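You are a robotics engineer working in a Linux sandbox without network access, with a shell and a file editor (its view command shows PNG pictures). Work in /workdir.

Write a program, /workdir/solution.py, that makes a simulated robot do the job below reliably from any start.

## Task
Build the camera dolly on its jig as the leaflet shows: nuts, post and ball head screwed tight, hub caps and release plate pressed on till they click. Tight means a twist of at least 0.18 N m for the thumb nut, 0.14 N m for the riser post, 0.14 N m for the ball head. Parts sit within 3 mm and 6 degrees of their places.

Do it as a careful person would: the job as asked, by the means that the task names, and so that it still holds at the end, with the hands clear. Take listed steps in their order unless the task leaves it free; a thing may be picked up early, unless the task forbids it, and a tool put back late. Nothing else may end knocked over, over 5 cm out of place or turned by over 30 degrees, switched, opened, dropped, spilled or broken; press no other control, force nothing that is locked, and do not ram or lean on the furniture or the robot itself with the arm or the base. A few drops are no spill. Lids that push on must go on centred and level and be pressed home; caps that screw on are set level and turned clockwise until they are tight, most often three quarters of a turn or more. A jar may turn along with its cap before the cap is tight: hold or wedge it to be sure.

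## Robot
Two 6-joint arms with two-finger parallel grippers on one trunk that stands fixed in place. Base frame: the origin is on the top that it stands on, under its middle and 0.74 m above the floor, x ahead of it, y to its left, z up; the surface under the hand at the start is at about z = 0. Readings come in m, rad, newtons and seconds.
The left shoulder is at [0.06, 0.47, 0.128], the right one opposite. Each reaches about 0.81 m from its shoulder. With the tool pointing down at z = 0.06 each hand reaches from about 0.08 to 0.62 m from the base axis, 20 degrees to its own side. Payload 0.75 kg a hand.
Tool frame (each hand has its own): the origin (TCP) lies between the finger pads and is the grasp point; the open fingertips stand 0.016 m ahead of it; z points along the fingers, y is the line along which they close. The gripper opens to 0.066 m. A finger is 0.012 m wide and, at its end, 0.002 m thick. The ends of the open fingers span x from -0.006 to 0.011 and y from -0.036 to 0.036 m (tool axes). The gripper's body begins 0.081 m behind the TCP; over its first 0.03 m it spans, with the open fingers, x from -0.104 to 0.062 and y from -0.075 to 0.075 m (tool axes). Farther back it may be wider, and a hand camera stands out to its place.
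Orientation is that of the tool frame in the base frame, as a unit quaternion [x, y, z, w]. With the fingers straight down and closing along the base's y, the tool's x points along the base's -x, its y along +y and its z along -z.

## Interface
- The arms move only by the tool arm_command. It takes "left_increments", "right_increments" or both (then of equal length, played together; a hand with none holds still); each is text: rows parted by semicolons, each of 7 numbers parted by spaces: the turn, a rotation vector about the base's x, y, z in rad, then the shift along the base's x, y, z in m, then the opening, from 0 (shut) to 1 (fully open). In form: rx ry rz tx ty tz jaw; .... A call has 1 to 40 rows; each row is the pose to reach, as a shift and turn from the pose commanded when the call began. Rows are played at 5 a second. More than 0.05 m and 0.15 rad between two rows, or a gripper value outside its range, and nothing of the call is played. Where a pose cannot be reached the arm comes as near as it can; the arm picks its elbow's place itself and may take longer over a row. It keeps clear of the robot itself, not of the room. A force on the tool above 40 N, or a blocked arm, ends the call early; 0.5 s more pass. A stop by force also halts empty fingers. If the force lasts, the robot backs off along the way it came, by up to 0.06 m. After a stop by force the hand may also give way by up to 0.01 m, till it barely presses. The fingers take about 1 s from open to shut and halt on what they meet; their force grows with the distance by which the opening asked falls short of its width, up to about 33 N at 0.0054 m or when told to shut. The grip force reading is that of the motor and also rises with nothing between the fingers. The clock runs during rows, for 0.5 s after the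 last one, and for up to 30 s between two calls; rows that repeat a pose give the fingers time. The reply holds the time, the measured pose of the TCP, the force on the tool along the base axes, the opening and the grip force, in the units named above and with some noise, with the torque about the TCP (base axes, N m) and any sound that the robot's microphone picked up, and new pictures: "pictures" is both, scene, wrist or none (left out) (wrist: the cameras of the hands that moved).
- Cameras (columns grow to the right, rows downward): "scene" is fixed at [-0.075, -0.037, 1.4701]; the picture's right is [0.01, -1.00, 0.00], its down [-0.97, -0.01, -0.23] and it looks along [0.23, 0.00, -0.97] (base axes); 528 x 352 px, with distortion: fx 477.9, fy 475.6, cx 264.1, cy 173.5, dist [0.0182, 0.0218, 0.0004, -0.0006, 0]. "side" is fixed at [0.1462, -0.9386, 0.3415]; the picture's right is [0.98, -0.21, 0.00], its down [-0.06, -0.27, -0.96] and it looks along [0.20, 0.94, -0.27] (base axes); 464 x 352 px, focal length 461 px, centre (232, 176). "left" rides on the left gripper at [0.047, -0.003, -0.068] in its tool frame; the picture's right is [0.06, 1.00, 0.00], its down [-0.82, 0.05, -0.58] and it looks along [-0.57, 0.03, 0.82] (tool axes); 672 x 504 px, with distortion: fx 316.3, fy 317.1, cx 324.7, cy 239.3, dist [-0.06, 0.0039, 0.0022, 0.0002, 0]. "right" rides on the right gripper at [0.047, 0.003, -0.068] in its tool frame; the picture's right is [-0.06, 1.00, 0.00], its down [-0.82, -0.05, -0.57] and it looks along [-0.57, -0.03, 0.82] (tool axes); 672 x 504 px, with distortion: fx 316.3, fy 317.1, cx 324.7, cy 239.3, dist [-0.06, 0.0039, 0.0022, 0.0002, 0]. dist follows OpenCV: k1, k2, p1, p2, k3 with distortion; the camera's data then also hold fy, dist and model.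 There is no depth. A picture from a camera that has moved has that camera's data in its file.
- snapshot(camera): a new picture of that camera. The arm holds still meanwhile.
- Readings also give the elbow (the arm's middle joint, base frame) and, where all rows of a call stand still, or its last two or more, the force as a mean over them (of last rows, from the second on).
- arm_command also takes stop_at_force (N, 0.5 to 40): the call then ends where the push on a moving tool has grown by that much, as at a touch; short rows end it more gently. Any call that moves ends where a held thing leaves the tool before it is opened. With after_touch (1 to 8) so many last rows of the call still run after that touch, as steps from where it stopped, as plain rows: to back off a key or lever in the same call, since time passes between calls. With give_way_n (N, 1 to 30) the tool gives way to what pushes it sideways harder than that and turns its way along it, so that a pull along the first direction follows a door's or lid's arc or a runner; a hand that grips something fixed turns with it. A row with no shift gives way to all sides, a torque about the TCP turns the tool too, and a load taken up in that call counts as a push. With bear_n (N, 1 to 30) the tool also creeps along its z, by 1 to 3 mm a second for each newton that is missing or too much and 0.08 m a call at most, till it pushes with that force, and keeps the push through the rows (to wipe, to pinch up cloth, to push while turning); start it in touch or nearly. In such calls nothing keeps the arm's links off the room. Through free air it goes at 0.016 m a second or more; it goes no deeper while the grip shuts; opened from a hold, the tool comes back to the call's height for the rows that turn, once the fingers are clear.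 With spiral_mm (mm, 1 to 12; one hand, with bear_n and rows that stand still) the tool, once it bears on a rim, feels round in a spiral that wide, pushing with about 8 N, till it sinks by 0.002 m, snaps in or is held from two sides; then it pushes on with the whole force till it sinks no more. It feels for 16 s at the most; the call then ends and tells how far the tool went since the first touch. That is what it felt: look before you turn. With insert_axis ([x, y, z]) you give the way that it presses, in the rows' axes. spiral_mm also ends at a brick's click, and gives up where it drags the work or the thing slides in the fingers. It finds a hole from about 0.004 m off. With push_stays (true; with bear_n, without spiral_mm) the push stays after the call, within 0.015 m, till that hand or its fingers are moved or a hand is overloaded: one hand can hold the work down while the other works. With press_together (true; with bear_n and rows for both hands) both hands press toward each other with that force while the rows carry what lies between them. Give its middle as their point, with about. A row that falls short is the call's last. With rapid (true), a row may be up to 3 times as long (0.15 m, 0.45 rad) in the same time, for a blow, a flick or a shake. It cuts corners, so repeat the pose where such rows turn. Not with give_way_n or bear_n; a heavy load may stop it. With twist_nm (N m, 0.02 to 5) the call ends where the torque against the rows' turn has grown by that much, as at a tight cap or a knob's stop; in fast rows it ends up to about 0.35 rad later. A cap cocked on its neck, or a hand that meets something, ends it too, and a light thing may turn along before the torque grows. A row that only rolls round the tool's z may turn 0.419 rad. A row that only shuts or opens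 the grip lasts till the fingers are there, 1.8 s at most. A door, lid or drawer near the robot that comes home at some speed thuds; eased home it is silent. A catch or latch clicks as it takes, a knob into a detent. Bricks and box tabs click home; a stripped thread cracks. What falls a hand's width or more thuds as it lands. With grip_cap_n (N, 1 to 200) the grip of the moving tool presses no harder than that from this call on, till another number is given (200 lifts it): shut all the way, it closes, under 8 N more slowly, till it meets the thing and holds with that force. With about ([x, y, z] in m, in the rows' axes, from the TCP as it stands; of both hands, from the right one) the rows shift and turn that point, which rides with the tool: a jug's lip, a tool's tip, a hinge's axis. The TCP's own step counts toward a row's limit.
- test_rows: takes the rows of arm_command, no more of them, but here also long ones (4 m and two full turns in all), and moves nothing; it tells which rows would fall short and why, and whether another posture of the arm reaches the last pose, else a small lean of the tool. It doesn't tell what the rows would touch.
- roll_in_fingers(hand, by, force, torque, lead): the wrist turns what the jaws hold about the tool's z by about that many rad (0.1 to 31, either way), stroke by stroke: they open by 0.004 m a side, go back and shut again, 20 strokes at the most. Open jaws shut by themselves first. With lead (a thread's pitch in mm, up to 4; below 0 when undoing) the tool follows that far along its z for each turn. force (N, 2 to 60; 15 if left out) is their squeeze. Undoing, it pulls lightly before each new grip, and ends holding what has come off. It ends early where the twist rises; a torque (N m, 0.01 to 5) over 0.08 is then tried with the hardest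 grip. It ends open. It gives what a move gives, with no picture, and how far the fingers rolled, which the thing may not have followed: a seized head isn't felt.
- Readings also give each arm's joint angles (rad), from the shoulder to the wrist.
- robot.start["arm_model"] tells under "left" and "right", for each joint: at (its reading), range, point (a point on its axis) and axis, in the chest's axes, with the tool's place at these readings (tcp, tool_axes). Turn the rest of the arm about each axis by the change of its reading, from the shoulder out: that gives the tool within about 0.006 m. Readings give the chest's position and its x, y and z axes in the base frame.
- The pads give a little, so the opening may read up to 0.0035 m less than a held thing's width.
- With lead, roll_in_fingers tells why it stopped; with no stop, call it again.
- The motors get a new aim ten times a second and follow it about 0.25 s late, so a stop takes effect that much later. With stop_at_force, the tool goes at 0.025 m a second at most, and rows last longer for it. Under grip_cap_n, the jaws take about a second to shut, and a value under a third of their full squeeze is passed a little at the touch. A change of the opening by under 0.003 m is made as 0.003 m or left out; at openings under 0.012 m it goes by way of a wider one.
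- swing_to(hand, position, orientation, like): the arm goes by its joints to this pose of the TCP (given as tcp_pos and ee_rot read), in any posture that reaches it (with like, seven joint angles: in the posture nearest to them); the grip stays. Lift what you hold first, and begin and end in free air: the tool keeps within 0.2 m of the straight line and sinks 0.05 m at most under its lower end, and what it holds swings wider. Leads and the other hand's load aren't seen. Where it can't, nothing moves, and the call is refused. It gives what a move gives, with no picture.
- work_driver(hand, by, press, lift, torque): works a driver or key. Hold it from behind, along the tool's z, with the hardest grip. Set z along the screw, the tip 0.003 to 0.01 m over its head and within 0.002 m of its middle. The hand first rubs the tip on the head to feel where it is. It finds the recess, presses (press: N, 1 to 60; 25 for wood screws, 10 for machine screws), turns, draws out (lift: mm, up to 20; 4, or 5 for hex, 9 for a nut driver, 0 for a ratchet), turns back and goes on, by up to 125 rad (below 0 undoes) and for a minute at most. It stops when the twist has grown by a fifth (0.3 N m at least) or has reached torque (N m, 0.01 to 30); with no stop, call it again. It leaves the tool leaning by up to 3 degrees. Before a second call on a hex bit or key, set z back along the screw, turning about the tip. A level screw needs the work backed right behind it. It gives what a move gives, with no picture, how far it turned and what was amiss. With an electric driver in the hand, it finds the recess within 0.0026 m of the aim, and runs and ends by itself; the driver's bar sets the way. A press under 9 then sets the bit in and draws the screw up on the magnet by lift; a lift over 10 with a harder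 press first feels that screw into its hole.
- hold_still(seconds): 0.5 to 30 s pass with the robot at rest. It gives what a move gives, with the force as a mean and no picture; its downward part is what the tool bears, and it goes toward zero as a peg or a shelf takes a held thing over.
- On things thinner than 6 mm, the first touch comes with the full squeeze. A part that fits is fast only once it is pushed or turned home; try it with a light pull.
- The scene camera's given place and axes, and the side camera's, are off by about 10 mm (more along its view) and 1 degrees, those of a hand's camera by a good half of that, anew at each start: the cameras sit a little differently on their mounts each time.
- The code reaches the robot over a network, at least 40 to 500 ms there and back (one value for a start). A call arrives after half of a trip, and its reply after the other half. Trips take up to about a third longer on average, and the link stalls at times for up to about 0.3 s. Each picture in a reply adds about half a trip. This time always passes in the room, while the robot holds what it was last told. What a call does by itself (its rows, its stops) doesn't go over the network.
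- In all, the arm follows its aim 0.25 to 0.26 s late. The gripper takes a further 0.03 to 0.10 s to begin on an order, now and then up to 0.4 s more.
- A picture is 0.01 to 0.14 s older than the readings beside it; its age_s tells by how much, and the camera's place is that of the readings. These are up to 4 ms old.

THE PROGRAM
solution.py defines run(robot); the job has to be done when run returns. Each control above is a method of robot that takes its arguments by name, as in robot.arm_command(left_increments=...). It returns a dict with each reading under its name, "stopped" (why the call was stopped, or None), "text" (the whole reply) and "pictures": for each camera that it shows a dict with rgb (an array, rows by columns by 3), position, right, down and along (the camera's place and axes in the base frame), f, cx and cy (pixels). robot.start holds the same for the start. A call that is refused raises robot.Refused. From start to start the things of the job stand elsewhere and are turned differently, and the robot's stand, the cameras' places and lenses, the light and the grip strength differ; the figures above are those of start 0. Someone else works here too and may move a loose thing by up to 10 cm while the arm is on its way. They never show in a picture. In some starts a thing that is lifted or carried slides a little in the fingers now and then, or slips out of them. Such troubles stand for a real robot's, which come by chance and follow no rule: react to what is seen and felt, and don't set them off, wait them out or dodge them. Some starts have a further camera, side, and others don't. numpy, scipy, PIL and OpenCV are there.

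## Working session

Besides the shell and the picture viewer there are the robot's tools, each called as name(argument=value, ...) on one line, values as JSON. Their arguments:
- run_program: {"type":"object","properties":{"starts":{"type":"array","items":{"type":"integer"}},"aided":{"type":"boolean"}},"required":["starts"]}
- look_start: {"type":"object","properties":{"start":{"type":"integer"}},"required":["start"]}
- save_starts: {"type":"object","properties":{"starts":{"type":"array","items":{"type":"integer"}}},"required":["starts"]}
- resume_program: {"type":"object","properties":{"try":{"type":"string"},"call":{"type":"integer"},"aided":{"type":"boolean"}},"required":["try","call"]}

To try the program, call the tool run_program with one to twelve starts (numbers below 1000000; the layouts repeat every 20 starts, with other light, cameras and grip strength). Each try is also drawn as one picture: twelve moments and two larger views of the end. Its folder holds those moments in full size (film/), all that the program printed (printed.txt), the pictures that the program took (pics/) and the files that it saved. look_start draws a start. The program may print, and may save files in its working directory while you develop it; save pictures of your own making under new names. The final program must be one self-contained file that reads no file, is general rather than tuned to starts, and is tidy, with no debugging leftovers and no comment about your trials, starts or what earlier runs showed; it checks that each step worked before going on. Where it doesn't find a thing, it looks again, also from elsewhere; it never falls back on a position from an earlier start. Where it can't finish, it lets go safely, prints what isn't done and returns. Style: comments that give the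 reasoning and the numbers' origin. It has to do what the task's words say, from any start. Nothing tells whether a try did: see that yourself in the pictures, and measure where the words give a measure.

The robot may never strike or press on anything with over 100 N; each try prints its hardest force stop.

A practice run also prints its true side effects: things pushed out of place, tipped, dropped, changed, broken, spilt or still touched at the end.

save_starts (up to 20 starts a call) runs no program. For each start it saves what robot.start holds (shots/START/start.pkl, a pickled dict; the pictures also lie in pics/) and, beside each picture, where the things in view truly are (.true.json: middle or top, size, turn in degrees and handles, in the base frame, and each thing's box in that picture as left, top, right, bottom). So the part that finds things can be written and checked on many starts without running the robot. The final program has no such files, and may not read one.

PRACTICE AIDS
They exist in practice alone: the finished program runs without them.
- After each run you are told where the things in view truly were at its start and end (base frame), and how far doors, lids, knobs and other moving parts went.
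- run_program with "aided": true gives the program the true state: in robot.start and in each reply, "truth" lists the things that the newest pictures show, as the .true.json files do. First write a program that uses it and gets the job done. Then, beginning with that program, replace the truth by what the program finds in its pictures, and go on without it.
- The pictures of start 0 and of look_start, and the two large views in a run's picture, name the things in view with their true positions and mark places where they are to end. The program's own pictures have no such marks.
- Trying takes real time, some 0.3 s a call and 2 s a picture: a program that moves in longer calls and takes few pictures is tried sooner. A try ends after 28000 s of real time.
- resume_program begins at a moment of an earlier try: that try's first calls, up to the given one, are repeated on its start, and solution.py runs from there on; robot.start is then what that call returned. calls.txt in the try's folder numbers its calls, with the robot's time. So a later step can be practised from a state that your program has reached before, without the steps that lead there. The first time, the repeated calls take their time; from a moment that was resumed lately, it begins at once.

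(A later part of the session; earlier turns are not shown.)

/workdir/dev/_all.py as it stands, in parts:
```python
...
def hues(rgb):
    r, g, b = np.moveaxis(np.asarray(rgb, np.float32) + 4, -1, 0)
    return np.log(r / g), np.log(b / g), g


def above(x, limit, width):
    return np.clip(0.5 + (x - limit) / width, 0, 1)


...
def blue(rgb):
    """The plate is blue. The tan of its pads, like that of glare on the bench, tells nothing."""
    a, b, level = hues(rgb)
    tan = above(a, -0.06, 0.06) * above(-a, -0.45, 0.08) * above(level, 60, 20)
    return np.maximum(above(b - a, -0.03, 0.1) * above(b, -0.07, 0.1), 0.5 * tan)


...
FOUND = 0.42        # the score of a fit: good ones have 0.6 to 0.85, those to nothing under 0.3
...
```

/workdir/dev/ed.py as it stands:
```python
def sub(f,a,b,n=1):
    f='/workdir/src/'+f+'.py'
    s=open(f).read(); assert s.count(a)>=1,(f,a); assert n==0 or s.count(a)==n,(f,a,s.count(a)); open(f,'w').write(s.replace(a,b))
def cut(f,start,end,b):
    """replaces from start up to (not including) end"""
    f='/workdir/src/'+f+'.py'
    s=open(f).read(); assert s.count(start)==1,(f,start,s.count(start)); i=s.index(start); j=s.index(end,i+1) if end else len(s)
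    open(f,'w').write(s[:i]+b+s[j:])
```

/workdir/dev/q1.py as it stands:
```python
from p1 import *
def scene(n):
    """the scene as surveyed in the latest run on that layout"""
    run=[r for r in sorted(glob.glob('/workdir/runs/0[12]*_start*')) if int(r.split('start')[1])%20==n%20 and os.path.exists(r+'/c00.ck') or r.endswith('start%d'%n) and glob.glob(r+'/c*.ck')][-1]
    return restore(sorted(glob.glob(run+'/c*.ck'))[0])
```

```bash
cd /workdir; cat src/g_scene.py
```

```text
# ---------------------------------------------------------------------------------------------
# The scene: what is where, and the ways through it
# ---------------------------------------------------------------------------------------------

# Hand poses (x, y, z in mm and yaw in degrees; mirrored for the right hand) from which the
# cameras, looking straight down, show every spot of the mat and round it at least twice.
SURVEY = [(-10, 100, 190, 180), (70, 90, 220, 180), (80, 330, 200, -90), (10, 370, 220, -120),
          (-50, 300, 190, 0), (-20, 290, 200, 120)]
WORK_AREA = np.array([0.30, 0.56])
Match = collections.namedtuple('Match', 'T score weight')
FOUND = 0.42        # the score of a fit: good ones have 0.6 to 0.85, those to nothing under 0.3
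AMPLE = 25 * MM     # room kept on the way: fast moves cut their corners by a centimetre or more


def bettered(best, others, margin, least=0.0):
    """A fit, or the best of the others that score clearly higher. A pose that shows little of a
    part (edge on, say) can score well on a piece of it, so they must also weigh more."""
    return max((f for f in others if f.score > max(best.score + margin, least)
                and f.weight > best.weight), key=lambda f: f.score, default=best)


class Scene:
    def __init__(self, robot):
        self.arms = [Arm(robot, 'left'), Arm(robot, 'right')]
        self.parts, self.deck, self.leaflet = [], Part(DECKS, np.eye(4)), pose(p=[0.17, 0, 0])
        self.riding = False     # whether the deck is out of its place in the jig
        self.decoys = []        # things that looked like parts and are none
        self.avoided = []       # spots of the mat where setting a part down has failed
        self.failures = collections.Counter()       # by (arm, grasp)
        self.last_seen = {}     # by kind: where a part that went missing was last

    def other(self, arm):
        return self.arms[arm is self.arms[0]]

    def loose(self, kind):
        return [part for part in self.parts if part.kind is kind and not part.mounted]

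    def missing(self, kind):
        return COUNTS[kind] - sum(part.kind is kind for part in self.parts)

    def move(self, part, T):
        """Notes a new pose of a part, and so of all that sits on it."""
        for rider in self.parts:
            if rider.seat and rider.seat.bearer is part:
                self.move(rider, T @ inv(part.T) @ rider.T)
        part.T = T

    # -- room to move -------------------------------------------------------------------------

    def fixtures(self):
        return [(shape, np.eye(4)) for shape in (JIG, *CRADLES)] + [(DECK, self.deck.T)]

    def obstacles(self, arm, but=None, other_arm=True):
        other = self.other(arm)
        return [*self.fixtures(), (LEAFLET, self.leaflet), (STAND, arm.base),
                *(other.body(other.q, other.width) if other_arm else []),
                *[(part.shape, part.T) for part in self.parts if part is not but]]

    def room(self, movers, things, enough, skim=0.0):
        """The movers' least gap to the things and (with skim added) to the ground, as far as it
        is under enough. The bulk of hand and arm is known less well, and is given 6 mm more."""
        centres = np.array([carry(T, shape.middle) for shape, T in things])
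        radii = np.array([shape.radius for shape, _ in things])
        for shape, T in movers:
            more = 6 * MM if shape in (HAND, FOREARM) else 0
            P = carry(T, shape.probes)
            height = (P[:, 2] - ground(P, 2 * MM)).min() - more
            enough = min(enough, height + skim * (height > -MM / 2))
            apart = np.linalg.norm(centres - carry(T, shape.middle), axis=1) - radii - shape.radius
            for k in np.flatnonzero(apart < enough + more):
                if enough > 0:
                    enough = clearance(shape, T, *things[k], enough + more) - more
        return enough

    def travel(self, arm, T, **options):
        """Takes the tool to T by the lowest way that has ample room."""
        goal, start = arm.solve(T), arm.tool()
        if goal is None:
            raise Trouble('a pose is out of reach')
        things, width = self.obstacles(arm, arm.held), max(arm.width, arm.jaw)

        def room_at(q):
            load = [(arm.held.shape, arm.tool(q) @ arm.grip)] if arm.held else []
            return self.room(arm.body(q, width) + load, things, AMPLE)

        ends, ways = [(start[:3, 3], room_at(arm.q)), (T[:3, 3], room_at(goal))], []
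        # Any but a short way passes over whatever may have been moved into it: wheels are tallest.
        heights = [0] * (norm(gap(T, start)[:2]) < 0.04) + [0.1, 0.125, 0.15, 0.18, 0.21, 0.25]
        midway = arm.tool((arm.q + goal) / 2)
        for detour, height in itertools.product((False, True), heights):
            stops = [shifted(end, EZ * (height - end[2, 3])) if end[2, 3] < height - 0.01 else None
                     for end in (start, T)]
            if detour and height:   # over the mat's middle line, between the mast and the leaflet
                stops.insert(1, pose(midway[:3, :3], [0, midway[1, 3], height]))
            stops = [arm.solve(arm.drawn_in(stop), 0) for stop in stops if stop is not None]
            stops = [arm.q] + [q for q in stops if q is not None] + [goal]
            path = [q for a, b in zip(stops, stops[1:]) for q in arm.joint_path(a, b)]
            # Near its ends, the way can't have much more room than they have.
            lack = max(min(AMPLE, *[room + norm(arm.tool(q)[:3, 3] - p) / 3 for p, room in ends])
                       - room_at(q) for q in path)
            ways.append((lack, path))
            if lack < 3 * MM:
                break
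        lack, path = min(ways, key=lambda way: way[0])
        if lack > 18 * MM:
            raise Trouble('there is no clear way')
        arm.expect(arm.follow(path, **options))

    def park(self, arm):
        """Puts an idle arm out of the other's way."""
        T = arm.tool()
        if T[1, 3] * arm.side < 0.27 or T[2, 3] < 0.12:
            R = turn_onto(T[:3, 2], -EZ) @ T[:3, :3]
            R = R if arm.solve(pose(R, [0, 0.33 * arm.side, 0.17])) is not None else DOWN
            self.travel(arm, pose(R, [0, 0.33 * arm.side, 0.17]))

    # -- looking ------------------------------------------------------------------------------

    def picture(self, arm, free=True):
        view, other = arm.view(), self.other(arm)
        slid = arm.locate(view, free)
        if slid is not None:
            self.leaflet = slid @ self.leaflet
            for each in self.arms:
                each.move_base(slid)
        view.robot = [*other.body(other.q, other.width), (STAND, arm.base)]
        return view

    def evidence(self, view, tint, but=None):
        """For each pixel, from -1 to 1, whether it shows something unknown of that tint."""
        like = [*fingers(view.tool, view.width), (LEAFLET, self.leaflet)]
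        unlike = []
        (like if tint is black else unlike).extend([*view.robot, (DECK, self.deck.T)])
        (like if tint is orange else unlike).extend(self.fixtures()[:-1])
        for part in self.parts:
            if part is not but:
                (like if part.kind.tint is tint else unlike).append((part.shape, part.T))
        e = 2 * tint(view.smooth) - 1
        e = np.where(silhouette(view, unlike), np.maximum(e, 0), e)
        return np.where(grown(silhouette(view, like), 2), 0, e).astype(np.float32)

    def blockers(self, point, but=None):
        things = [*self.fixtures(), *[(p.shape, p.T) for p in self.parts if p is not but]]
        return [(shape, T) for shape, T in things if shape not in CRADLES
                and norm(carry(T, shape.middle) - point) < shape.radius + 0.05]

    def match(self, kind, T, seen, cov, blockers, reaches=(8, 6, 4, 3, 2, 2)):
        """Fits a part to views and their evidence. Of two fits to one thing, the one that
        accounts for more edge weighs more."""
        T, edges, length = fit(kind.shape, kind.tint, T, [v for v, _ in seen], cov, reaches,
                               blockers)
        pro, told, area = np.sum([agreement(*pair, kind.shape, T) for pair in seen], axis=0)
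        blank = max(0.15 * area - told, 0)      # before things of like colour, the edges decide
        filled = ((max(pro, 0) + 0.4 * blank)
                  / (told - kind.gloss * abs(T[2, 2]) * (told - pro) + blank + 20))
        return Match(T, np.sqrt(edges * length / (length + 5) * filled),
                     (edges - 0.3) * length * filled)

    def guesses(self, kind, view, evidence, pixel, floor=None):
        """The likeliest ways in which a part could lie at a pixel, by its silhouette: at the
        height given, or else on mat and bench."""
        shape = kind.shape

        def lying_at(pixel, R):
            T = pose(R, EZ * 0.02 - R @ shape.middle)
            for _ in range(2):
                height = carry(T, shape.middle)[2]
                T = pose(R, view.on_level([pixel], height)[0] - R @ shape.middle)
                T = (rested(shape, T) if floor is None else
                     shifted(T, EZ * (floor - carry(T, shape.corners)[:, 2].min())))
            return T

        distance = norm(view.on_level([pixel], 0.02)[0] - view.T[:3, 3])
        scale = 20 / (shape.radius * view.f / distance)     # the part spans about 40 pixels
        patch = cv2.warpAffine(cv2.GaussianBlur(evidence, (0, 0), 0.4 / scale),
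                               np.c_[np.eye(2) * scale, 44 - pixel * scale], (89, 89))
        found = []
        for up in kind.ups:
            tried = []
            for R in kind.lying(up, 32 if kind is AXLES else 16):
                inside = silhouette(view, [(shape, lying_at(pixel, R))], (61, 61),
                                    pixel - 30 / scale, scale)
                stencil = np.float32(1.5 * inside - 0.5 * grown(inside, 3))
                _, score, _, (x, y) = cv2.minMaxLoc(cv2.matchTemplate(patch, stencil, cv2.TM_CCORR))
                told = np.abs(stencil) * (0.3 + 0.7 * np.abs(patch[y:y + 61, x:x + 61]))
                tried.append((score / (told.sum() + 1), R, np.array([x, y]) - 14))
            found += enumerate(sorted(tried, key=lambda f: -f[0])[:3])
        # The best of each way up is let off more, as a face may be of a colour that tells nothing.
        top = max(score for _, (score, _, _) in found)
        return [lying_at(pixel + shift / scale, R) for rank, (score, R, shift) in found
                if score > max(0.35, top - (0.15 if rank else 0.4))]

    def seated(self, kind, found, seen, blockers):
        """A fit made exact by the ground, if the part stands on it: flat, where that fits."""
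        shape, T = kind.shape, found.T
        down = rested(shape, T)
        if abs(down[2, 3] - T[2, 3]) < 4 * MM:
            found = self.match(kind, down, seen, spread(3, 0.5, 3, 4), blockers)
        up, middle = T[2, :3], carry(T, shape.middle)
        face = unit(np.round(up) if not kind.round else
                    up * ([0, 0, 1] if abs(up[2]) > 0.7 else [1, 1, 0]))
        R = turn_onto(T[:3, :3] @ face, EZ) @ T[:3, :3]
        flat = pose(R, middle - R @ shape.middle)
        rise = ground(middle) - carry(flat, shape.corners)[:, 2].min()
        if angle(up, face) < 18 * DEG and abs(rise) < 6 * MM:
            flat = self.match(kind, shifted(flat, EZ * rise), seen, spread(3, 0.1, 0.2, 4),
                              blockers)
            if flat.weight > 0.85 * found.weight:
                return flat
        return found

    def best_views(self, seen, p):
        return sorted((pair for pair in seen if in_sight(pair[0], p[None])[0]),
                      key=lambda pair: norm(pair[0].T[:3, 3] - p))[:3]

    def spot_in_cradles(self, views):
        """Notes the wheels and caps that lie in their cradles, the caps' mouths to the deck."""
        for kind, cradles in ((WHEELS, CRADLES[:4]), (CAPS, CRADLES[4:])):
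            seen = [(view, self.evidence(view, kind.tint)) for view in views]
            for cradle in cradles:
                R = axes(EY * np.sign(cradle.middle[1]), EX)
                T = rested(kind.shape, pose(R, cradle.middle - R @ kind.shape.middle))
                pairs = self.best_views(seen, T[:3, 3])
                if pairs:
                    found = self.match(kind, T, pairs, spread(1.5, 0.2, 1, 3), [], (4, 3, 2, 2))
                    if found.score > 0.5:
                        self.parts.append(Part(kind, found.T))

    def spot(self, kind, views):
        """Looks for the parts of a kind that aren't known, and notes those that it finds."""
        wanted = self.missing(kind)
        seen = [(view, self.evidence(view, kind.tint)) for view in views] if wanted else []
        size = np.sort(kind.shape.high - kind.shape.low)
        blobs, found, tried = [], [], []
        for view, evidence in seen:
            mask = cv2.morphologyEx(np.uint8(evidence > 0), cv2.MORPH_OPEN, np.ones((3, 3)))
            mask = cv2.morphologyEx(mask, cv2.MORPH_CLOSE, np.ones((5, 5)))
            _, _, stats, centres = cv2.connectedComponentsWithStats(mask)
            for area, pixel in zip(stats[1:, 4], centres[1:]):
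                p = view.on_level([pixel], 0.02)[0]
                distance = norm(p - view.T[:3, 3])
                share = area / (view.f / distance) ** 2 / (0.65 * size[1] * size[2])
                if np.all(np.abs(p[:2]) < WORK_AREA) and distance < 0.42 and 0.2 < share < 4:
                    blobs.append((distance + 0.2 * abs(np.log(share)), p, view, evidence, pixel))
        for _, p, view, evidence, pixel in sorted(blobs, key=lambda blob: blob[0]):
            near = lambda q: norm((p - q)[:2]) < 0.8 * kind.shape.radius
            if sum(map(near, tried)) > 2 or any(near(part.middle) and score > 0.7
                                                for score, part in found):
                continue
            tried.append(p)
            guesses = self.guesses(kind, view, evidence, pixel)
            if 0 < np.max(np.abs(p[:2]) - MAT_HALF) < kind.shape.radius:    # just off the mat
                guesses += self.guesses(kind, view, evidence, pixel, 0)
            if np.all(np.abs(view.on_level([pixel], 0.055)[0, :2]) < [0.1, 0.05]):
                guesses += self.guesses(kind, view, evidence, pixel, DECK_Z)
            pairs, blockers = self.best_views(seen, p) or [(view, evidence)], self.blockers(p)
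            fits = [self.match(kind, T, pairs, spread(5, 4, 10, 10), blockers) for T in guesses]
            best = max(fits, key=lambda f: f.weight, default=None)
            if best and best.score > 0.4:
                best = self.untwinned(kind, best, pairs, spread(3, 1.5, 6, 6), blockers, True)
                best = self.seated(kind, best, pairs, blockers)
            if best and best.score > 0.5 and all(   # it can't lie inside something else
                    clearance(kind.shape, best.T, *thing, 0) > -5 * MM for thing in blockers):
                part = Part(kind, best.T)
                # Other things lie about on the bench, so far from the mat a fit counts less.
                beyond = np.max(np.abs(part.middle[:2]) - MAT_HALF) > 0.06
                decoy = any(k is kind and norm(q - part.middle) < 0.012 for k, q in self.decoys)
                found.append((best.score - 0.12 * beyond - 0.3 * decoy, part))
        for score, part in sorted(found, key=lambda f: -f[0]):
            if all(norm(part.middle - known.middle) > 0.8 * kind.shape.radius
                   for known in self.loose(kind)):
                trace('spot', kind.name, '%.2f' % score, part.middle * 1e3, part.T[2, :3], wanted)
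                if wanted and score > 0.47:
                    self.parts.append(part)
                    wanted -= 1
                elif not wanted:
                    self.decoys.append((kind, part.middle))
        return found

    def untwinned(self, kind, best, seen, cov, blockers, lying):
        """Of a fit and those of its twins, the one that accounts for clearly most. Only a part
        that lies about may be upside down."""
        twins = [self.match(kind, best.T @ twin, seen, cov, blockers)
                 for twin in kind.twins if lying or twin[2, 2] > 0]
        other = max(twins, key=lambda f: f.weight, default=best)
        trace('   twin %.1f %.1f' % (best.weight, other.weight))
        return other if other.weight > 1.1 * abs(best.weight) else best

    def sight(self, part, T, views, cov, wider=None, lying=False):
        """Fits a known part from the pose T on and, if that goes badly, from further afield as
        well. One that lies about may be any way up, and stands on the ground."""
        kind, blockers = part.kind, self.blockers(part.middle, part)
        seen = [(view, self.evidence(view, kind.tint, part)) for view in views]
        best = self.match(kind, T, seen, cov, blockers)
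        first = best.score
        if best.score < 0.62 and wider is not None:
            steps = np.random.default_rng(0).multivariate_normal(np.zeros(6), wider, 24)
            best = bettered(best, (self.match(kind, nudged(T, step), seen, cov + wider, blockers,
                                              (16, 12, 8, 6, 4, 3, 2, 2)) for step in steps), 0.05)
        if part is not views[0].arm.held:
            best = self.untwinned(kind, best, seen, cov, blockers, lying)
        best = self.seated(kind, best, seen, blockers) if lying else best
        trace('  track', kind.name, '%.2f %.2f' % (first, best.score), gap(best.T, T) * 1e3, 'tilt %.1f' % (angle(best.T[:3, 2], EZ) / DEG))
        picture_of(views[-1], part.shape, best.T, kind.name + ' %.2f' % best.score)
        return best

    def track_lying(self, part, view):
        """Follows a part that lies about into a new view. Returns if it was found."""
        found = self.sight(part, part.T, [view], spread(3, 1, 1, 6), spread(7, 1, 0, 12), True)
        part.T = found.T if found.score > FOUND else part.T
        return found.score > FOUND

    def track_deck(self, views):
        """The deck has about a millimetre of play in its jig, but a knock can leave it riding on
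        the jig's wall. That is believed only if several views show it clearly."""
        blockers = [(part.shape, part.T) for part in self.parts] + [(JIG, np.eye(4))]

        def fitted(T, cov):
            return fit(DECK, DECKS.tint, T, views, cov, (8, 6, 4, 3, 2, 2), blockers)

        play, was = np.r_[1.2 * MM, 1.2 * MM, 0, 0, 0, 1.5 * DEG], gap(self.deck.T, np.eye(4))
        T, edges, length = fitted(nudged(np.eye(4), np.clip(was, -play, play)),
                                  spread(1, 0.05, 0.05, 0.7))
        others = [(fitted(self.deck.T, spread(1, 0.5, 1, 0.7)), 0.05)] if self.riding else []
        if edges < 0.4 and length > 150 and len(views) > 1:
            others += [(fitted(pose(rot(EZ * yaw * DEG), EY * y * MM), spread(2, 1, 2, 1.5)), 0.15)
                       for y, yaw in itertools.product((-4, -2, 0, 2, 4), (-2, 0, 2))]
        others = [f for f, margin in others if f[1] > max(edges, 0.3) + margin]
        trace('  deck first %.2f others' % edges, [round(f[1], 2) for f in others])
        T, edges, length = max(others, key=lambda f: f[1], default=(T, edges, length))
        trace('  deck %.2f %.0f' % (edges, length), gap(T, np.eye(4)) * 1e3)
        picture_of(views[0], DECK, T, 'deck %.2f' % edges)
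        if edges > 0.25 and length > 100:
            self.move(self.deck, T)
            self.riding = bool(others)

    def find_leaflet(self, views):
        """Fits the card's foot, then its ends, to where paper begins in the pictures."""
        papers = [silver(view.smooth) for view in views]

        def step(T, inner, outer):
            total = 0
            for view, paper in zip(views, papers):
                pixels = view.project(carry(T, np.array([inner, outer])))
                ok = np.all((pixels > 0) & (pixels < np.array(paper.shape[::-1]) - 1), (0, 2))
                x, y = pixels[:, ok].astype(int).T
                total += (paper[y, x] @ [1, -1]).sum()
            return total

        up, foot = leaning(29), np.outer(np.linspace(-0.15, 0.15, 40), EY)
        T = max((pose(rot(EZ * yaw * DEG), EX * x) for yaw in range(-9, 10)
                 for x in np.arange(0.14, 0.26, 0.003)),
                key=lambda T: step(T, foot + up * 0.004, foot - EX * 0.003))
        side = np.outer(np.linspace(0.005, 0.12, 30), up)
        inner, outer = (np.r_[side + EY * y, side - EY * y] for y in (0.206, 0.214))
        self.leaflet = max((T @ pose(p=EY * y) for y in np.arange(-0.15, 0.15, 0.003)),
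                           key=lambda T: step(T, inner, outer))

    def tour(self, arms):
        """Pictures of the whole work area, which also calibrate the arms."""
        views = []
        for arm in arms:
            self.park(self.other(arm))
            for x, y, z, yaw in SURVEY:
                R = rot(EZ * yaw * arm.side * DEG) @ rot(EY * 30 * DEG) @ DOWN
                self.travel(arm, arm.drawn_in(pose(R, np.array([x, y * arm.side, z]) * MM)),
                            picture=True)
                views.append(self.picture(arm))
        for view in views:
            if not view.on_grid:
                view.arm.locate(view, True)
        return views

    def look_at(self, arm, point, distance, unlike=()):
        """A view of a point, past the fingers, from another side than the views given."""
        things, choices = self.obstacles(arm), []
        ray = np.array([0, -np.sin(14 * DEG), np.cos(14 * DEG)])
        for spin, tilt in itertools.product(SPINS[::2], (-15, 0, 20)):
            C = pose(spin @ rot(EY * tilt * DEG) @ DOWN) @ arm.camera
            sight = C[:3, :3] @ ray
            T = pose(C[:3, :3], point - sight * distance) @ inv(arm.camera)
            q = arm.solve(T, 0.15)
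            if q is not None:
                parallax = min([angle(sight, point - v.T[:3, 3]) for v in unlike], default=1)
                choices.append((np.abs(q - arm.q).max() + 12 * max(0.7 - parallax, 0), T, q))
        for _, T, q in sorted(choices, key=lambda c: c[0]):
            if self.room(arm.body(q, arm.jaw), things, 0.02) >= 0.015:
                self.travel(arm, T, picture=True)
                return self.picture(arm)
        return None

    def look_round(self, point, distance):
        """Two views of a point, by the nearer arm."""
        arm = min(self.arms, key=lambda a: norm(carry(a.base, a.shoulder) - point))
        self.park(self.other(arm))
        arm.jaw, views = OPEN, []
        for _ in range(2):
            view = self.look_at(arm, point, distance, views)
            views += [view] if view else []
        return views

    def survey(self):
        for arm in self.arms:
            self.picture(arm)
            arm.resync()
        views = self.tour(self.arms)
        self.find_leaflet(views)
        self.track_deck(views)
        self.spot_in_cradles(views)
        for kind in (WHEELS, NUTS, PLATES, AXLES, CAPS, HEADS, POSTS):
            self.spot(kind, views)

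    def search(self, kind, near):
        """Finds a part that isn't known: round where it was last, or else anywhere."""
        known = len(self.loose(kind))
        for look in ([lambda: self.look_round(near * [1, 1, 0], 0.27)] * (near is not None)
                     + [lambda: self.tour(self.arms)]):
            views = look()
            self.track_deck(views)
            self.spot(kind, views)
            if len(self.loose(kind)) > known:
                return
        raise Trouble(f'no {kind.name} is to be seen')
```

```bash
cd /workdir; sed -n 1,330p src/i_build.py
```

```text
# ---------------------------------------------------------------------------------------------
# Taking parts up and setting them down
# ---------------------------------------------------------------------------------------------

# N. The firm grip slips on a round part before it can overtighten it, and the light one lets a
# wheel swivel into line with its pin.
FULL_GRIP, FIRM_GRIP, LIGHT_GRIP = 200, 20, 12
TOUCH = 22      # N; friction alone changes the force that is read by up to 20 N


class Handler(Planner):
    def forget(self, part):
        self.parts.remove(part)
        self.last_seen[part.kind] = part.middle
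        if part.seat:
            part.seat.occupy(None)

    def lose(self, part):
        self.forget(part)
        raise Trouble(f'the {part.kind.name} is not where it was')

    def holds(self, arm):
        """The pads give by up to 3.5 mm."""
        return -4.5 * MM < arm.width - arm.grasp.width < 2 * MM

    def look_in_hand(self, view):
        """A part between the pads may slide along them and swing about them, but hardly move
        otherwise. One view tells depth poorly, so it is taken to have stayed put unless it fits
        clearly better elsewhere. Returns if it was made out."""
        arm, part, R = view.arm, view.arm.held, view.tool[:3, :3]
        part.T, pad = view.tool @ arm.grip, carry(view.tool, PAD)
        L = np.block([[R, -skew(part.T[:3, 3] - pad) @ R], [0 * R, R]])
        stayed, slid = (L * np.r_[np.multiply(shift, MM), np.multiply(turn, DEG)] for shift, turn in
                        (([0.4, 0.4, 0.4], [0.7, 1.5, 1]), ([2, 0.5, 2], [1, 3, 1.5])))
        best = self.sight(part, part.T, [view], stayed @ stayed.T)
        others = [self.sight(part, part.T, [view], slid @ slid.T, 6 * slid @ slid.T)]
        if best.score < 0.55:
            sunk = [shifted(part.T, -EZ * by * MM) for by in range(6, 31, 6)]
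            others += [self.sight(part, T, [view], slid @ slid.T) for T in sunk
                       if part.shape.distance(carry(inv(T), pad)) < 5 * MM]
        best = bettered(best, others, 0.08, 0.5)
        if best.score < 0.5:
            swings = [rot(R[:, 1] * a * DEG) for a in range(-90, 91, 15) if a]
            best = bettered(best, (self.sight(part, pose(S, pad - S @ pad) @ part.T, [view],
                                              4 * slid @ slid.T) for S in swings), 0.12, 0.55)
        part.T = best.T if best.score > FOUND else part.T
        arm.grip = inv(view.tool) @ part.T
        trace('   grip', gap(arm.grip @ arm.grasp.T, np.eye(4)) * 1e3)
        if norm(gap(arm.grip @ arm.grasp.T, np.eye(4))[3:]) > 20 * DEG:
            self.rename_hold(arm)
        return self.holds(arm) and best.score > FOUND

    def rename_hold(self, arm):
        """Notes the grasp that is most like the hold on a part that has swung in the fingers."""
        kind = arm.held.kind
        grip, grasp = min(
            ((arm.grip @ turn, grasp) for turn in kind.turns for grasp in kind.grasps
             if abs(grasp.width - arm.grasp.width) < MM),
            key=lambda hold: norm(gap(hold[0] @ hold[1].T, np.eye(4)) * [10, 10, 10, 1, 1, 1]))
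        if grasp is not arm.grasp:
            arm.grip, arm.grasp, arm.held.T = grip, grasp, arm.tool() @ grip
            raise Trouble(f'the {kind.name} has swung round in the fingers')

    def look_at_seat(self, seat, views):
        """Places a seat by what bears it, from the deck up. Each mounted part is fitted anew
        from its own seat, level and home, so that errors don't pile up from look to look."""
        bearer = seat.bearer
        if bearer is self.deck:
            return self.track_deck(views)
        below = bearer.seat
        self.look_at_seat(below, views)
        # A push on a pin slews the deck in its jig, and a view from beside a wheel shows little
        # of the deck. So a wheel is sought further afield, and believed if it seems too far on.
        slewed = spread(2.5, 0, 0, 2.5) if bearer.kind is WHEELS else None
        found = self.sight(bearer, below.T @ below.turn(bearer.T), views,
                           spread(1, 0.05, 0.05, 1.5), slewed)
        if found.score > FOUND:
            self.move(bearer, shifted(found.T, -below.T[:3, 2] * max(below.offset(found.T)[1], 0)))

    def look_on_seat(self, seat, views, least=FOUND):
        """Finds how the part on a seat sits. One view tells depth poorly, so the part is taken
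        to be on the seat's axis unless it fits clearly better off it. Returns if it was found."""
        part, R = seat.part, seat.T[:3, :3]
        self.look_at_seat(seat, views)
        L = np.kron(np.eye(2), R) * np.r_[np.array([0.5, 0.5, 2]) * MM, np.array([1, 1, 3]) * DEG]
        best = max((self.sight(part, seat.out(out) @ seat.turn(part.T), views, L @ L.T)
                    for out in (0, np.clip(seat.offset(part.T)[1], 3 * MM, seat.entry))),
                   key=lambda f: f.score)
        if best.score < 0.62:
            cov = spread(1.5, 1.5, 1.5, 3)
            free = self.sight(part, part.T, views, cov, 4 * cov)
            best = free if free.score > best.score + 0.1 else best
        if best.score > least:
            part.T = best.T
        trace('on seat', part.kind.name, '%.2f' % best.score, np.array(seat.offset(part.T)) * [1e3, 1e3, 1 / DEG])
        return best.score > least

    def grab(self, part, way):
        """Looks at a part from close by and, unless it lies otherwise than the way was planned
        for, closes the fingers on it."""
        arm, grasp, seat = way.arm, way.grasp, part.seat
        self.park(self.other(arm))
        self.failures[arm, grasp] += 1      # until it has turned out otherwise
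        arm.jaw = min(grasp.width + 2 * way.slack, OPEN)
        self.travel(arm, self.backed(arm, way.tool), picture=True)
        view = self.picture(arm)
        if not (self.look_on_seat(seat, [view]) if seat else self.track_lying(part, view)):
            self.lose(part)
        if seat and not seat.bears(part):
            seat.occupy(None)
        tool = arm.leaned(part.T @ way.turn @ grasp.T, 4 * DEG)
        change = gap(tool, way.tool)
        if norm(change[:3]) > 8 * MM or norm(change[3:]) > 10 * DEG:
            self.failures[arm, grasp] -= 1
            return False
        arm.slide((self.backed(arm, tool, 18 * MM), 10 * MM), (tool, 5 * MM))
        arm.settle(tool, 1.6 * MM, (1.2 if part.kind in (CAPS, PLATES) else 1.8) * MM)
        arm.set_jaw(0, grip_cap_n=FULL_GRIP)
        trace('  grabbed w %.1f of %.1f' % (arm.width * 1e3, grasp.width * 1e3), gap(arm.tool(), tool) * 1e3, arm.force)
        # The fingers centre the part between them; otherwise it stays where it was seen.
        off = (tool[:3, 3] - arm.tool()[:3, 3]) @ tool[:3, :3] * [1, 0, 1]
        arm.held, arm.grasp, arm.grip = part, grasp, shifted(inv(tool) @ part.T @ way.turn, off)
        if not self.holds(arm):
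            self.let_go(arm)
            self.lose(part)
        self.failures[arm, grasp] -= 1
        return True

    def lift(self, arm):
        """Lifts a part straight up or, if something hangs over it, first out from under that."""
        part, things, tool = arm.held, self.obstacles(arm, arm.held), arm.tool()
        movers = [(part.shape, part.T), *fingers(tool, arm.width)]

        def ease(shift):
            stages = [shift * k / 4 for k in (1, 2, 3, 4)]
            stages += [shift + EZ * up for up in np.arange(6, 60, 6) * MM]
            return np.mean([min(3 * MM, 3 * room) for room in (
                self.room([(shape, shifted(T, by)) for shape, T in movers], things, 2 * MM)
                for by in stages)]) - norm(shift[:2]) / 300

        shifts = [EZ * 28 * MM]
        if ease(shifts[0]) < 2.8 * MM:
            shifts += [spin @ np.array([aside, 0, up]) * MM for spin in SPINS[::2]
                       for aside, up in ((12, 20), (25, 12), (45, 10))]
        arm.slide((arm.leaned(shifted(tool, max(shifts, key=ease))), 7 * MM))

    def back_off(self, arm):
        """Draws the empty fingers back and returns a view of where they were."""
        arm.slide((self.backed(arm, arm.tool(), 12 * MM, 0), 6 * MM),
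                  (self.backed(arm, arm.tool()), 12 * MM), picture=True)
        return self.picture(arm)

    def let_go(self, arm):
        slack, _ = self.elbow_room(arm, arm.grasp, arm.tool(),
                                   self.obstacles(arm, arm.held, other_arm=False))
        arm.held, width = None, max(arm.width, arm.grasp.width)
        arm.set_jaw(width + 2 * max(slack, 3 * MM), grip_cap_n=FULL_GRIP)
        return self.back_off(arm)

    def set_down(self, arm, place):
        part, grasp = arm.held, arm.grasp
        self.avoided.append(place[:3, 3] * [1, 1, 0])   # until it has turned out to be free
        way = self.way_at(arm, grasp, part, place, setting_down=True)
        if way is None:
            raise Trouble(f'the {part.kind.name} cannot be set down there')
        self.travel(arm, arm.leaned(shifted(way.tool, EZ * HOVER)), picture=True)
        view = self.picture(arm)
        made_out = self.look_in_hand(view)
        around = place[:3, 3] * [1, 1, 0] + EZ * MAT_Z + np.concatenate(
            [rod((d, 0)) for d in (20, 40, 60)])
        around = around[(ground(around, -3 * MM) > 0)
                        & in_sight(view, around, [(part.shape, part.T)])]
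        x, y = view.project(around).astype(int).T
        # If spot after spot seems taken, what shows there is the part in hand.
        if (made_out and len(self.avoided) < 4
                and (~greenish(cv2.medianBlur(view.rgb, 15))[y, x]).sum() > 8):
            raise Trouble('something lies where a part was to be set down')
        place = place @ way.turn
        tipped = place if grasp.tip is None else rested(part.shape, place @ grasp.tip)
        tool = arm.leaned(tipped @ inv(arm.grip), 4 * DEG)
        # The motors' friction turns round before the guarded part of the way, lest it stop that.
        arm.slide((arm.leaned(shifted(tool, EZ * 30 * MM)), 10 * MM))
        try:    # A part that hangs lower than it seemed to touches early, which ends the move.
            arm.slide((arm.leaned(shifted(tool, EZ * 10 * MM)), 10 * MM),
                      (shifted(tool, -EZ * 1.5 * MM), 3 * MM), stop_at_force=TOUCH)
        except Trouble:
            if made_out and gap(arm.tool(), tool)[2] > 25 * MM:
                raise
        trace('  down', gap(arm.tool(), tool) * 1e3, arm.force)
        self.avoided.pop()
        view = self.let_go(arm)
        part.T = place
        if not self.track_lying(part, view):
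            self.lose(part)

    def fetch(self, seat, arms):
        """Gets a part for a seat into a hand that can put it on, and returns that arm. A part
        that is on the seat already is held where it is."""
        kind, part = seat.kind, None
        for _ in range(8):
            if self.missing(kind) and (kind in self.last_seen or not self.loose(kind)):
                self.search(kind, self.last_seen.pop(kind, None))
            seat.occupy(seat.part or next(filter(seat.bears, self.loose(kind)), None))
            parts = [seat.part] if seat.part else [part] if part else self.loose(kind)
            plan = self.plan_in_place(seat, arms) if seat.part else self.plan(seat, parts, arms)
            if plan is None:    # a fresh look may show them otherwise
                for part in [] if seat.part else parts:
                    self.forget(part)
                raise Trouble(f'there is no way to take the {kind.name} to its place')
            part, way, place = plan
            if self.grab(part, way):
                if not part.seat:
                    self.lift(way.arm)
                if place is None:
                    return way.arm
                self.set_down(way.arm, place)
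        raise Trouble(f'no {kind.name} could be got ready')

    def empty_hand(self, arm):
        """Lets go of a part where it is borne already, and otherwise sets it down on the mat: in
        one of the ways that it rests or, failing these, as it is held."""
        part = arm.held
        arm.set_jaw(0, grip_cap_n=FULL_GRIP)
        if arm.width < 3 * MM and not part.seat:
            arm.held = None
            self.forget(part)
        elif part.seat or abs(rested(part.shape, part.T)[2, 3] - part.T[2, 3]) < 4 * MM:
            self.let_go(arm)
        else:
            for rests in (part.kind.rests, [part.T[2, :3]]):
                ways = [(self.way_at(arm, arm.grasp, part, T, setting_down=True), T)
                        for T in self.places(part, rests)]
                costs = [(way.cost + 4 * norm(T[:2, 3] * [3, 1]), T) for way, T in ways if way]
                if costs:       # well inside the mat's edges, in case it topples
                    return self.set_down(arm, min(costs, key=lambda cost: cost[0])[1])
            raise Trouble(f'there is nowhere to set the {part.kind.name} down')


# ---------------------------------------------------------------------------------------------
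# Putting parts on
# ---------------------------------------------------------------------------------------------

ROLL_END = 2.95         # the wrist rolls 3.05 rad each way
QUICK_ROLL = 0.41       # the most that a row may roll
HARDEST_PUSH = 38       # N, just short of the robot's own stop


class Builder(Handler):
    @property
    def clicked(self):
        return any(arm.clicked for arm in self.arms)

    def tool_for(self, arm, seat, turn, out, lean):
        """The tool's pose that has the part in hand so far out from its seat."""
        tool = seat.out(out) @ turn @ inv(arm.grip)
        return arm.leaned(tool, lean, carry(inv(tool), seat.out(out)[:3, 3]))

    def stir(self, arm, seat, tool, radius):
        """Circles and twists the part about where the tool's pose given would have it."""
        R, lead, legs = seat.T[:3, :3], carry(tool, arm.grip[:3, 3]), []
        for k in range(1, 17):
            a, size = k * np.pi / 4, min(k / 3, 1, (16 - k) / 4)
            twist = rot(R[:, 2] * 3 * DEG * size * np.sin(1.5 * a))
            round_about = R @ [np.cos(a), np.sin(a), 0] * radius * size
            legs.append((pose(twist, lead - twist @ lead + round_about) @ tool, 12 * MM))
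        arm.slide(*legs)

    def slide_on(self, arm, seat, turn):
        """Slides the part in hand on, a few millimetres at a time so that it bears only lightly
        if it catches, and stirs it where it does. Returns if it went as far as it should."""
        part, axis, aside, caught = arm.held, seat.T[:3, 2], np.zeros(3), 0

        def tool_at(out):
            return shifted(self.tool_for(arm, seat, turn, out, 4.5 * DEG), aside)

        goal = out = seat.offset(part.T)[1]
        while (out > seat.stop + 1.5 * MM or goal > seat.stop - 1.5 * MM) and not self.clicked:
            goal = out - 6.5 * MM if part.seat and not caught else min(out, seat.entry) - 4.5 * MM
            goal = max(goal, seat.stop - 3 * MM)
            if caught > 2:
                return False
            if caught:
                drift = 0 if part.seat else arm.drift(part.T[:3, 3], -axis) * (out - goal)
                self.stir(arm, seat, shifted(tool_at(goal), -drift), (0.2 + 1.2 * caught) * MM)
            else:
                near = seat.entry + 4 * MM
                lead_in = [(tool_at(near), 5 * MM)] if out > near else []
                arm.slide(*lead_in, (tool_at(goal), 3 * MM))
            off, out, _ = seat.offset(part.T)
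            trace('  pushed' if not caught else '  stirred', 'to %.1f' % (goal * 1e3), carry(inv(seat.T), (part.T @ inv(turn))[:3, 3]) * 1e3, '%.1f' % (seat.offset(part.T)[2] / DEG), arm.force)
            if off > 5.5 * MM:      # it has glanced off
                return False
            caught = caught + 1 if out > goal + 2.5 * MM else 0
            if out < seat.entry - 2 * MM:
                # Once it is on, the part itself tells where the axis is, if only up to its play.
                seat.occupy(part)
                aside = 0.6 * ((part.T @ inv(turn))[:3, 3] - seat.out(out)[:3, 3])
        seat.occupy(part)
        return True

    def draw_off(self, arm, seat):
        """Takes the part in hand clear of its seat, if it is on it or against it."""
        off, out, _ = seat.offset(arm.held.T)
        if off < 20 * MM and -8 * MM < out < seat.entry + 5 * MM:
            away = seat.T[:3, 2] * (seat.entry + 8 * MM - out)
            arm.slide((arm.leaned(shifted(arm.tool(), away), 2 * DEG), 5 * MM),
                      grip_cap_n=FULL_GRIP)
        seat.occupy(None)
        seat.spun = 0

    def insert(self, arm, seat):
        """Lines the part in hand up with its seat, as both are seen, and slides it on."""
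        part = arm.held
        grip = LIGHT_GRIP if part.kind is WHEELS else FULL_GRIP
        if part.seat and (seat.spun or self.slide_on(arm, seat, seat.turn(part.T))):
            return
        way = self.way_on(arm, arm.grasp, part, seat)
        if way is None:
            raise Trouble(f'the {part.kind.name} cannot be brought to its place')
        for _ in range(3):
            self.draw_off(arm, seat)
            self.travel(arm, self.tool_for(arm, seat, way.turn, seat.entry + 14 * MM, 12 * DEG),
                        picture=True)
            view = self.picture(arm)
            if not self.look_in_hand(view):
                raise Trouble(f'the {part.kind.name} in the fingers cannot be made out')
            self.look_at_seat(seat, [view])
            if grip != FULL_GRIP:
```

```bash
cd /workdir/dev; cat z5.py; echo ------; cat z6.py; echo ------; cat z7.py; echo -----; cat ur.py; echo; grep -n "Match(" *.py ../src/*.py
```

```text
from ur import *
s,V=unaided('025_start66')
print([k for k,v in V.items() if not v.on_grid])
for a in s.arms: a.robot=None
pickle.dump((s.arms,{k:v for k,v in V.items() if k>=550}),open('/tmp/u66.pkl','wb'))
for a in s.arms: print(a.calibration*1e3)
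------
from ur import *
from q1 import scene
lib.trace=lambda *a: print(*a) if 'twin' not in a[0] else None
arms,V=pickle.load(open('/tmp/u66.pkl','rb'))
s=scene(6); s.arms=arms; a=arms[1]
for v in V.values(): v.width=32.8*MM; v.robot=[]
V[552].width=50*MM
plate=Part(PLATES,rested(PLATE,pose(rot(EZ*152*DEG),[-0.063,-0.272,0])))
post=Part(POSTS,pose(p=EZ*DECK_Z)); head=Part(HEADS,pose(rot(EZ*90*DEG),EZ*0.0805)); post.mounted=head.mounted=True
s.parts=[plate,post,head]
s.track_lying(plate,V[552])
ims=[overlay(V[552],[(PLATE,plate.T)],plate.middle,0.04,400,label=552)]
tool=V[552].tool@pose(p=EZ*HOVER)
g,turn=min(((g,t) for g in PLATES.grasps for t in PLATES.turns),key=lambda h:norm(gap(plate.T@h[1]@h[0].T,tool)[3:]))
print(gap(plate.T@turn@g.T,tool)*1e3,g.width,angle(g.T[:3,2],-EZ)/DEG)
a.held,a.grasp,a.grip=plate,g,inv(g.T); a.width=32.8*MM
for k in (557,559,561,565,567):
    v=V[k]; a.q=v.q; print('--',k)
    try: print(s.look_in_hand(v))
    except Trouble as e: print(e)
    ims.append(overlay(v,[(PLATE,v.tool@a.grip)],carry(v.tool,PAD),0.04,400,label=k))
save('a',sheet(ims,3))
------
exec(open('z6.py').read().split('for k in (557')[0])
for k in (557,559,565):
    v=V[k]; seen=[(v,s.evidence(v,blue,plate))]; T0=v.tool@inv(g.T); R=v.tool[:3,:3]
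    Tw=v.tool@nudged(inv(g.T)@g.T,[0.001,0,0.0079,0.017,0.37,0.015])@inv(g.T)
    for T in (T0,Tw):
        T,e,l=fit(PLATE,blue,T,[v],spread(1,1,2,2)); pro,told,area=agreement(*seen[0],PLATE,T)
        m=s.match(PLATES,T,seen,spread(.5,.5,1,1),[])
        print(k,'edges %.2f len %.0f pro %.0f told %.0f area %.0f score %.2f w %.1f'%(e,l,pro,told,area,m.score,m.weight))
        ims.append(overlay(v,[(PLATE,T)],carry(v.tool,PAD),0.04,400,label=k))
    c=v.project(carry(v.tool,PAD)).astype(int); e=seen[0][1][c[1]-100:c[1]+100,c[0]-100:c[0]+100]
    ims.append(cv2.resize(np.uint8(127+127*e),(400,400))[...,None].repeat(3,2))
save('a',sheet(ims[1:],3))
-----
"""views of an unaided run, from its saved pictures, calibrated as the program did"""
from lib import *
import lib,json,sys
def pic(f):
    p=json.load(open(f[:-3]+'json')); p['rgb']=cv2.imread(f)[...,::-1].copy(); return p
def unaided(run,upto=9999):
    n=int(run.split('start')[1]); st=pickle.load(open('/workdir/shots/%d/start.pkl'%(n%20),'rb'))
    d='/workdir/runs/%s/pics/'%run; fs=[f for f in sorted(glob.glob(d+'*.png')) if f.endswith(('left.png','right.png'))]
    for h in ('left','right'):
        f=[f for f in fs if f.endswith(h+'.png')][0]; st['pictures'][h]=pic(f)
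    s=Dev(Fake(st)); V={}
    for f in fs:
        k,h=f[len(d):-4].split('_'); k=int(k)
        if k>upto: break
        a=s.arms[h=='right']; p=pic(f)
        C=pose(axes(np.array(p['along']),np.array(p['down'])),p['position'])
        q=a.unchain(C@inv(a.nominal_camera))
        a.q,a.fresh=q,p; V[k]=s.picture(a); V[k].n=k
    return s,V

_all.py:1249:        return Match(T, np.sqrt(edges * length / (length + 5) * filled),
d1.py:19:    def sight(s,p,T,*a,**k): return Match(T,0.8,10)
d2.py:20:    def sight(s,p,T,*a,**k): return Match(T,0.8,10)
final.py:1227:        return Match(T, np.sqrt(edges * length / (length + 5) * filled),
sol_025.py:1238:        return Match(T, np.sqrt(edges * length / (length + 5) * filled),
../src/g_scene.py:158:        return Match(T, np.sqrt(edges * length / (length + 5) * filled),
```

```bash
cd /workdir/dev; cat > /tmp/e1.py <<'EOF'
from ed import *
sub('g_scene',"Match = collections.namedtuple('Match', 'T score weight')","Match = collections.namedtuple('Match', 'T score weight cover')")
sub('g_scene','''    """A fit, or the best of the others that score clearly higher. A pose that shows little of a
    part (edge on, say) can score well on a piece of it, so they must also weigh more."""
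    return max((f for f in others if f.score > max(best.score + margin, least)
                and f.weight > best.weight), key=lambda f: f.score, default=best)
''','''    """A fit, or the best of the others that score clearly higher. A pose that shows little of a
    part (edge on, say) can score well on a piece of it, so a fair fit yields only to one that
    covers about as much of the part's colour."""
    cover = 0.9 * best.cover if best.score > FOUND else -np.inf
    return max((f for f in others if f.score > max(best.score + margin, least) and f.cover > cover),
               key=lambda f: f.score, default=best)
''')
sub('g_scene',"(edges - 0.3) * length * filled)","(edges - 0.3) * length * filled, pro)")
sub('d_fit','''    """The plate is blue. The tan of its pads, like that of glare on the bench, tells nothing."""
    a, b, level = hues(rgb)
    tan = above(a, -0.06, 0.06) * above(-a, -0.45, 0.08) * above(level, 60, 20)
''','''    """The plate is blue. The tan of its pads, like that of glare on the bench, tells nothing. In
    shade the pads are as dark as black things in the light, but redder."""
    a, b, level = hues(rgb)
    tan = above(-a, -0.45, 0.08) * np.maximum(above(a, -0.06, 0.06) * above(level, 60, 20),
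                                              above(a, 0.2, 0.06) * above(level, 28, 10))
''')
EOF
PYTHONPATH=. python3 /tmp/e1.py; sed -i 's/Match(T,0.8,10)/Match(T,0.8,10,100)/' d1.py d2.py; python3 z6.py; python3 z7.py
```

```text
  track release plate 0.73 0.73 [ 0.84 -0.40  0.08 -0.77 -0.46 -4.88] tilt 0.1
[ 0.83  1.26 -0.61  7.07  8.22 -0.39] 0.034 45.000000000114596
-- 557
  track release plate 0.63 0.63 [-0.45 -0.34 -0.27 -5.02  6.26 -6.76] tilt 0.9
  track release plate 0.59 0.66 [ -0.73  -1.03  -0.30   2.95  -9.50 -22.94] tilt 1.7
   grip [ 0.43  0.12 -0.14  4.26  7.92  5.39]
True
-- 559
  track release plate 0.64 0.64 [  0.31  -0.13   0.74 -15.02 -16.35   1.36] tilt 74.3
  track release plate 0.65 0.65 [  0.41  -0.15   1.35  -9.61 -18.60   0.09] tilt 74.5
   grip [  0.95   0.26  -1.11   4.13 -14.27   3.80]
True
-- 561
  track release plate 0.67 0.67 [ 0.13 -0.04  0.72  2.50  0.19 -0.60] tilt 74.4
  track release plate 0.66 0.66 [ 0.14  0.02  0.60  3.95 -1.37 -0.94] tilt 74.4
   grip [  1.17   0.29  -1.78   2.41 -12.37   3.51]
True
-- 565
  track release plate 0.66 0.66 [-0.10  0.03  0.30 -0.21 -0.15 -1.20] tilt 74.4
  track release plate 0.65 0.65 [-0.11 -0.02  0.21 -1.82  1.74 -2.10] tilt 74.4
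   grip [  1.24   0.32  -2.08   1.78 -12.13   4.54]
True
-- 567
  track release plate 0.67 0.67 [-0.03 -0.02  0.03  0.19 -0.97  1.68] tilt 74.3
  track release plate 0.66 0.66 [-0.02  0.07 -0.17  4.04 -4.22  0.21] tilt 74.3
   grip [  1.27   0.29  -2.11   1.89 -12.68   2.67]
True
  track release plate 0.73 0.73 [ 0.84 -0.40  0.08 -0.77 -0.46 -4.88] tilt 0.1
[ 0.83  1.26 -0.61  7.07  8.22 -0.39] 0.034 45.000000000114596
557 edges 0.42 len 186 pro 7926 told 8485 area 12243 score 0.63 w 23.7
557 edges 0.54 len 141 pro 6648 told 7219 area 7389 score 0.70 w 32.1
559 edges 0.49 len 193 pro 8088 told 8816 area 12712 score 0.68 w 37.8
559 edges 0.41 len 142 pro 6242 told 7195 area 7337 score 0.60 w 16.5
565 edges 0.50 len 193 pro 7998 told 8800 area 12659 score 0.67 w 36.8
565 edges 0.40 len 141 pro 6197 told 7014 area 7201 score 0.60 w 16.8
```

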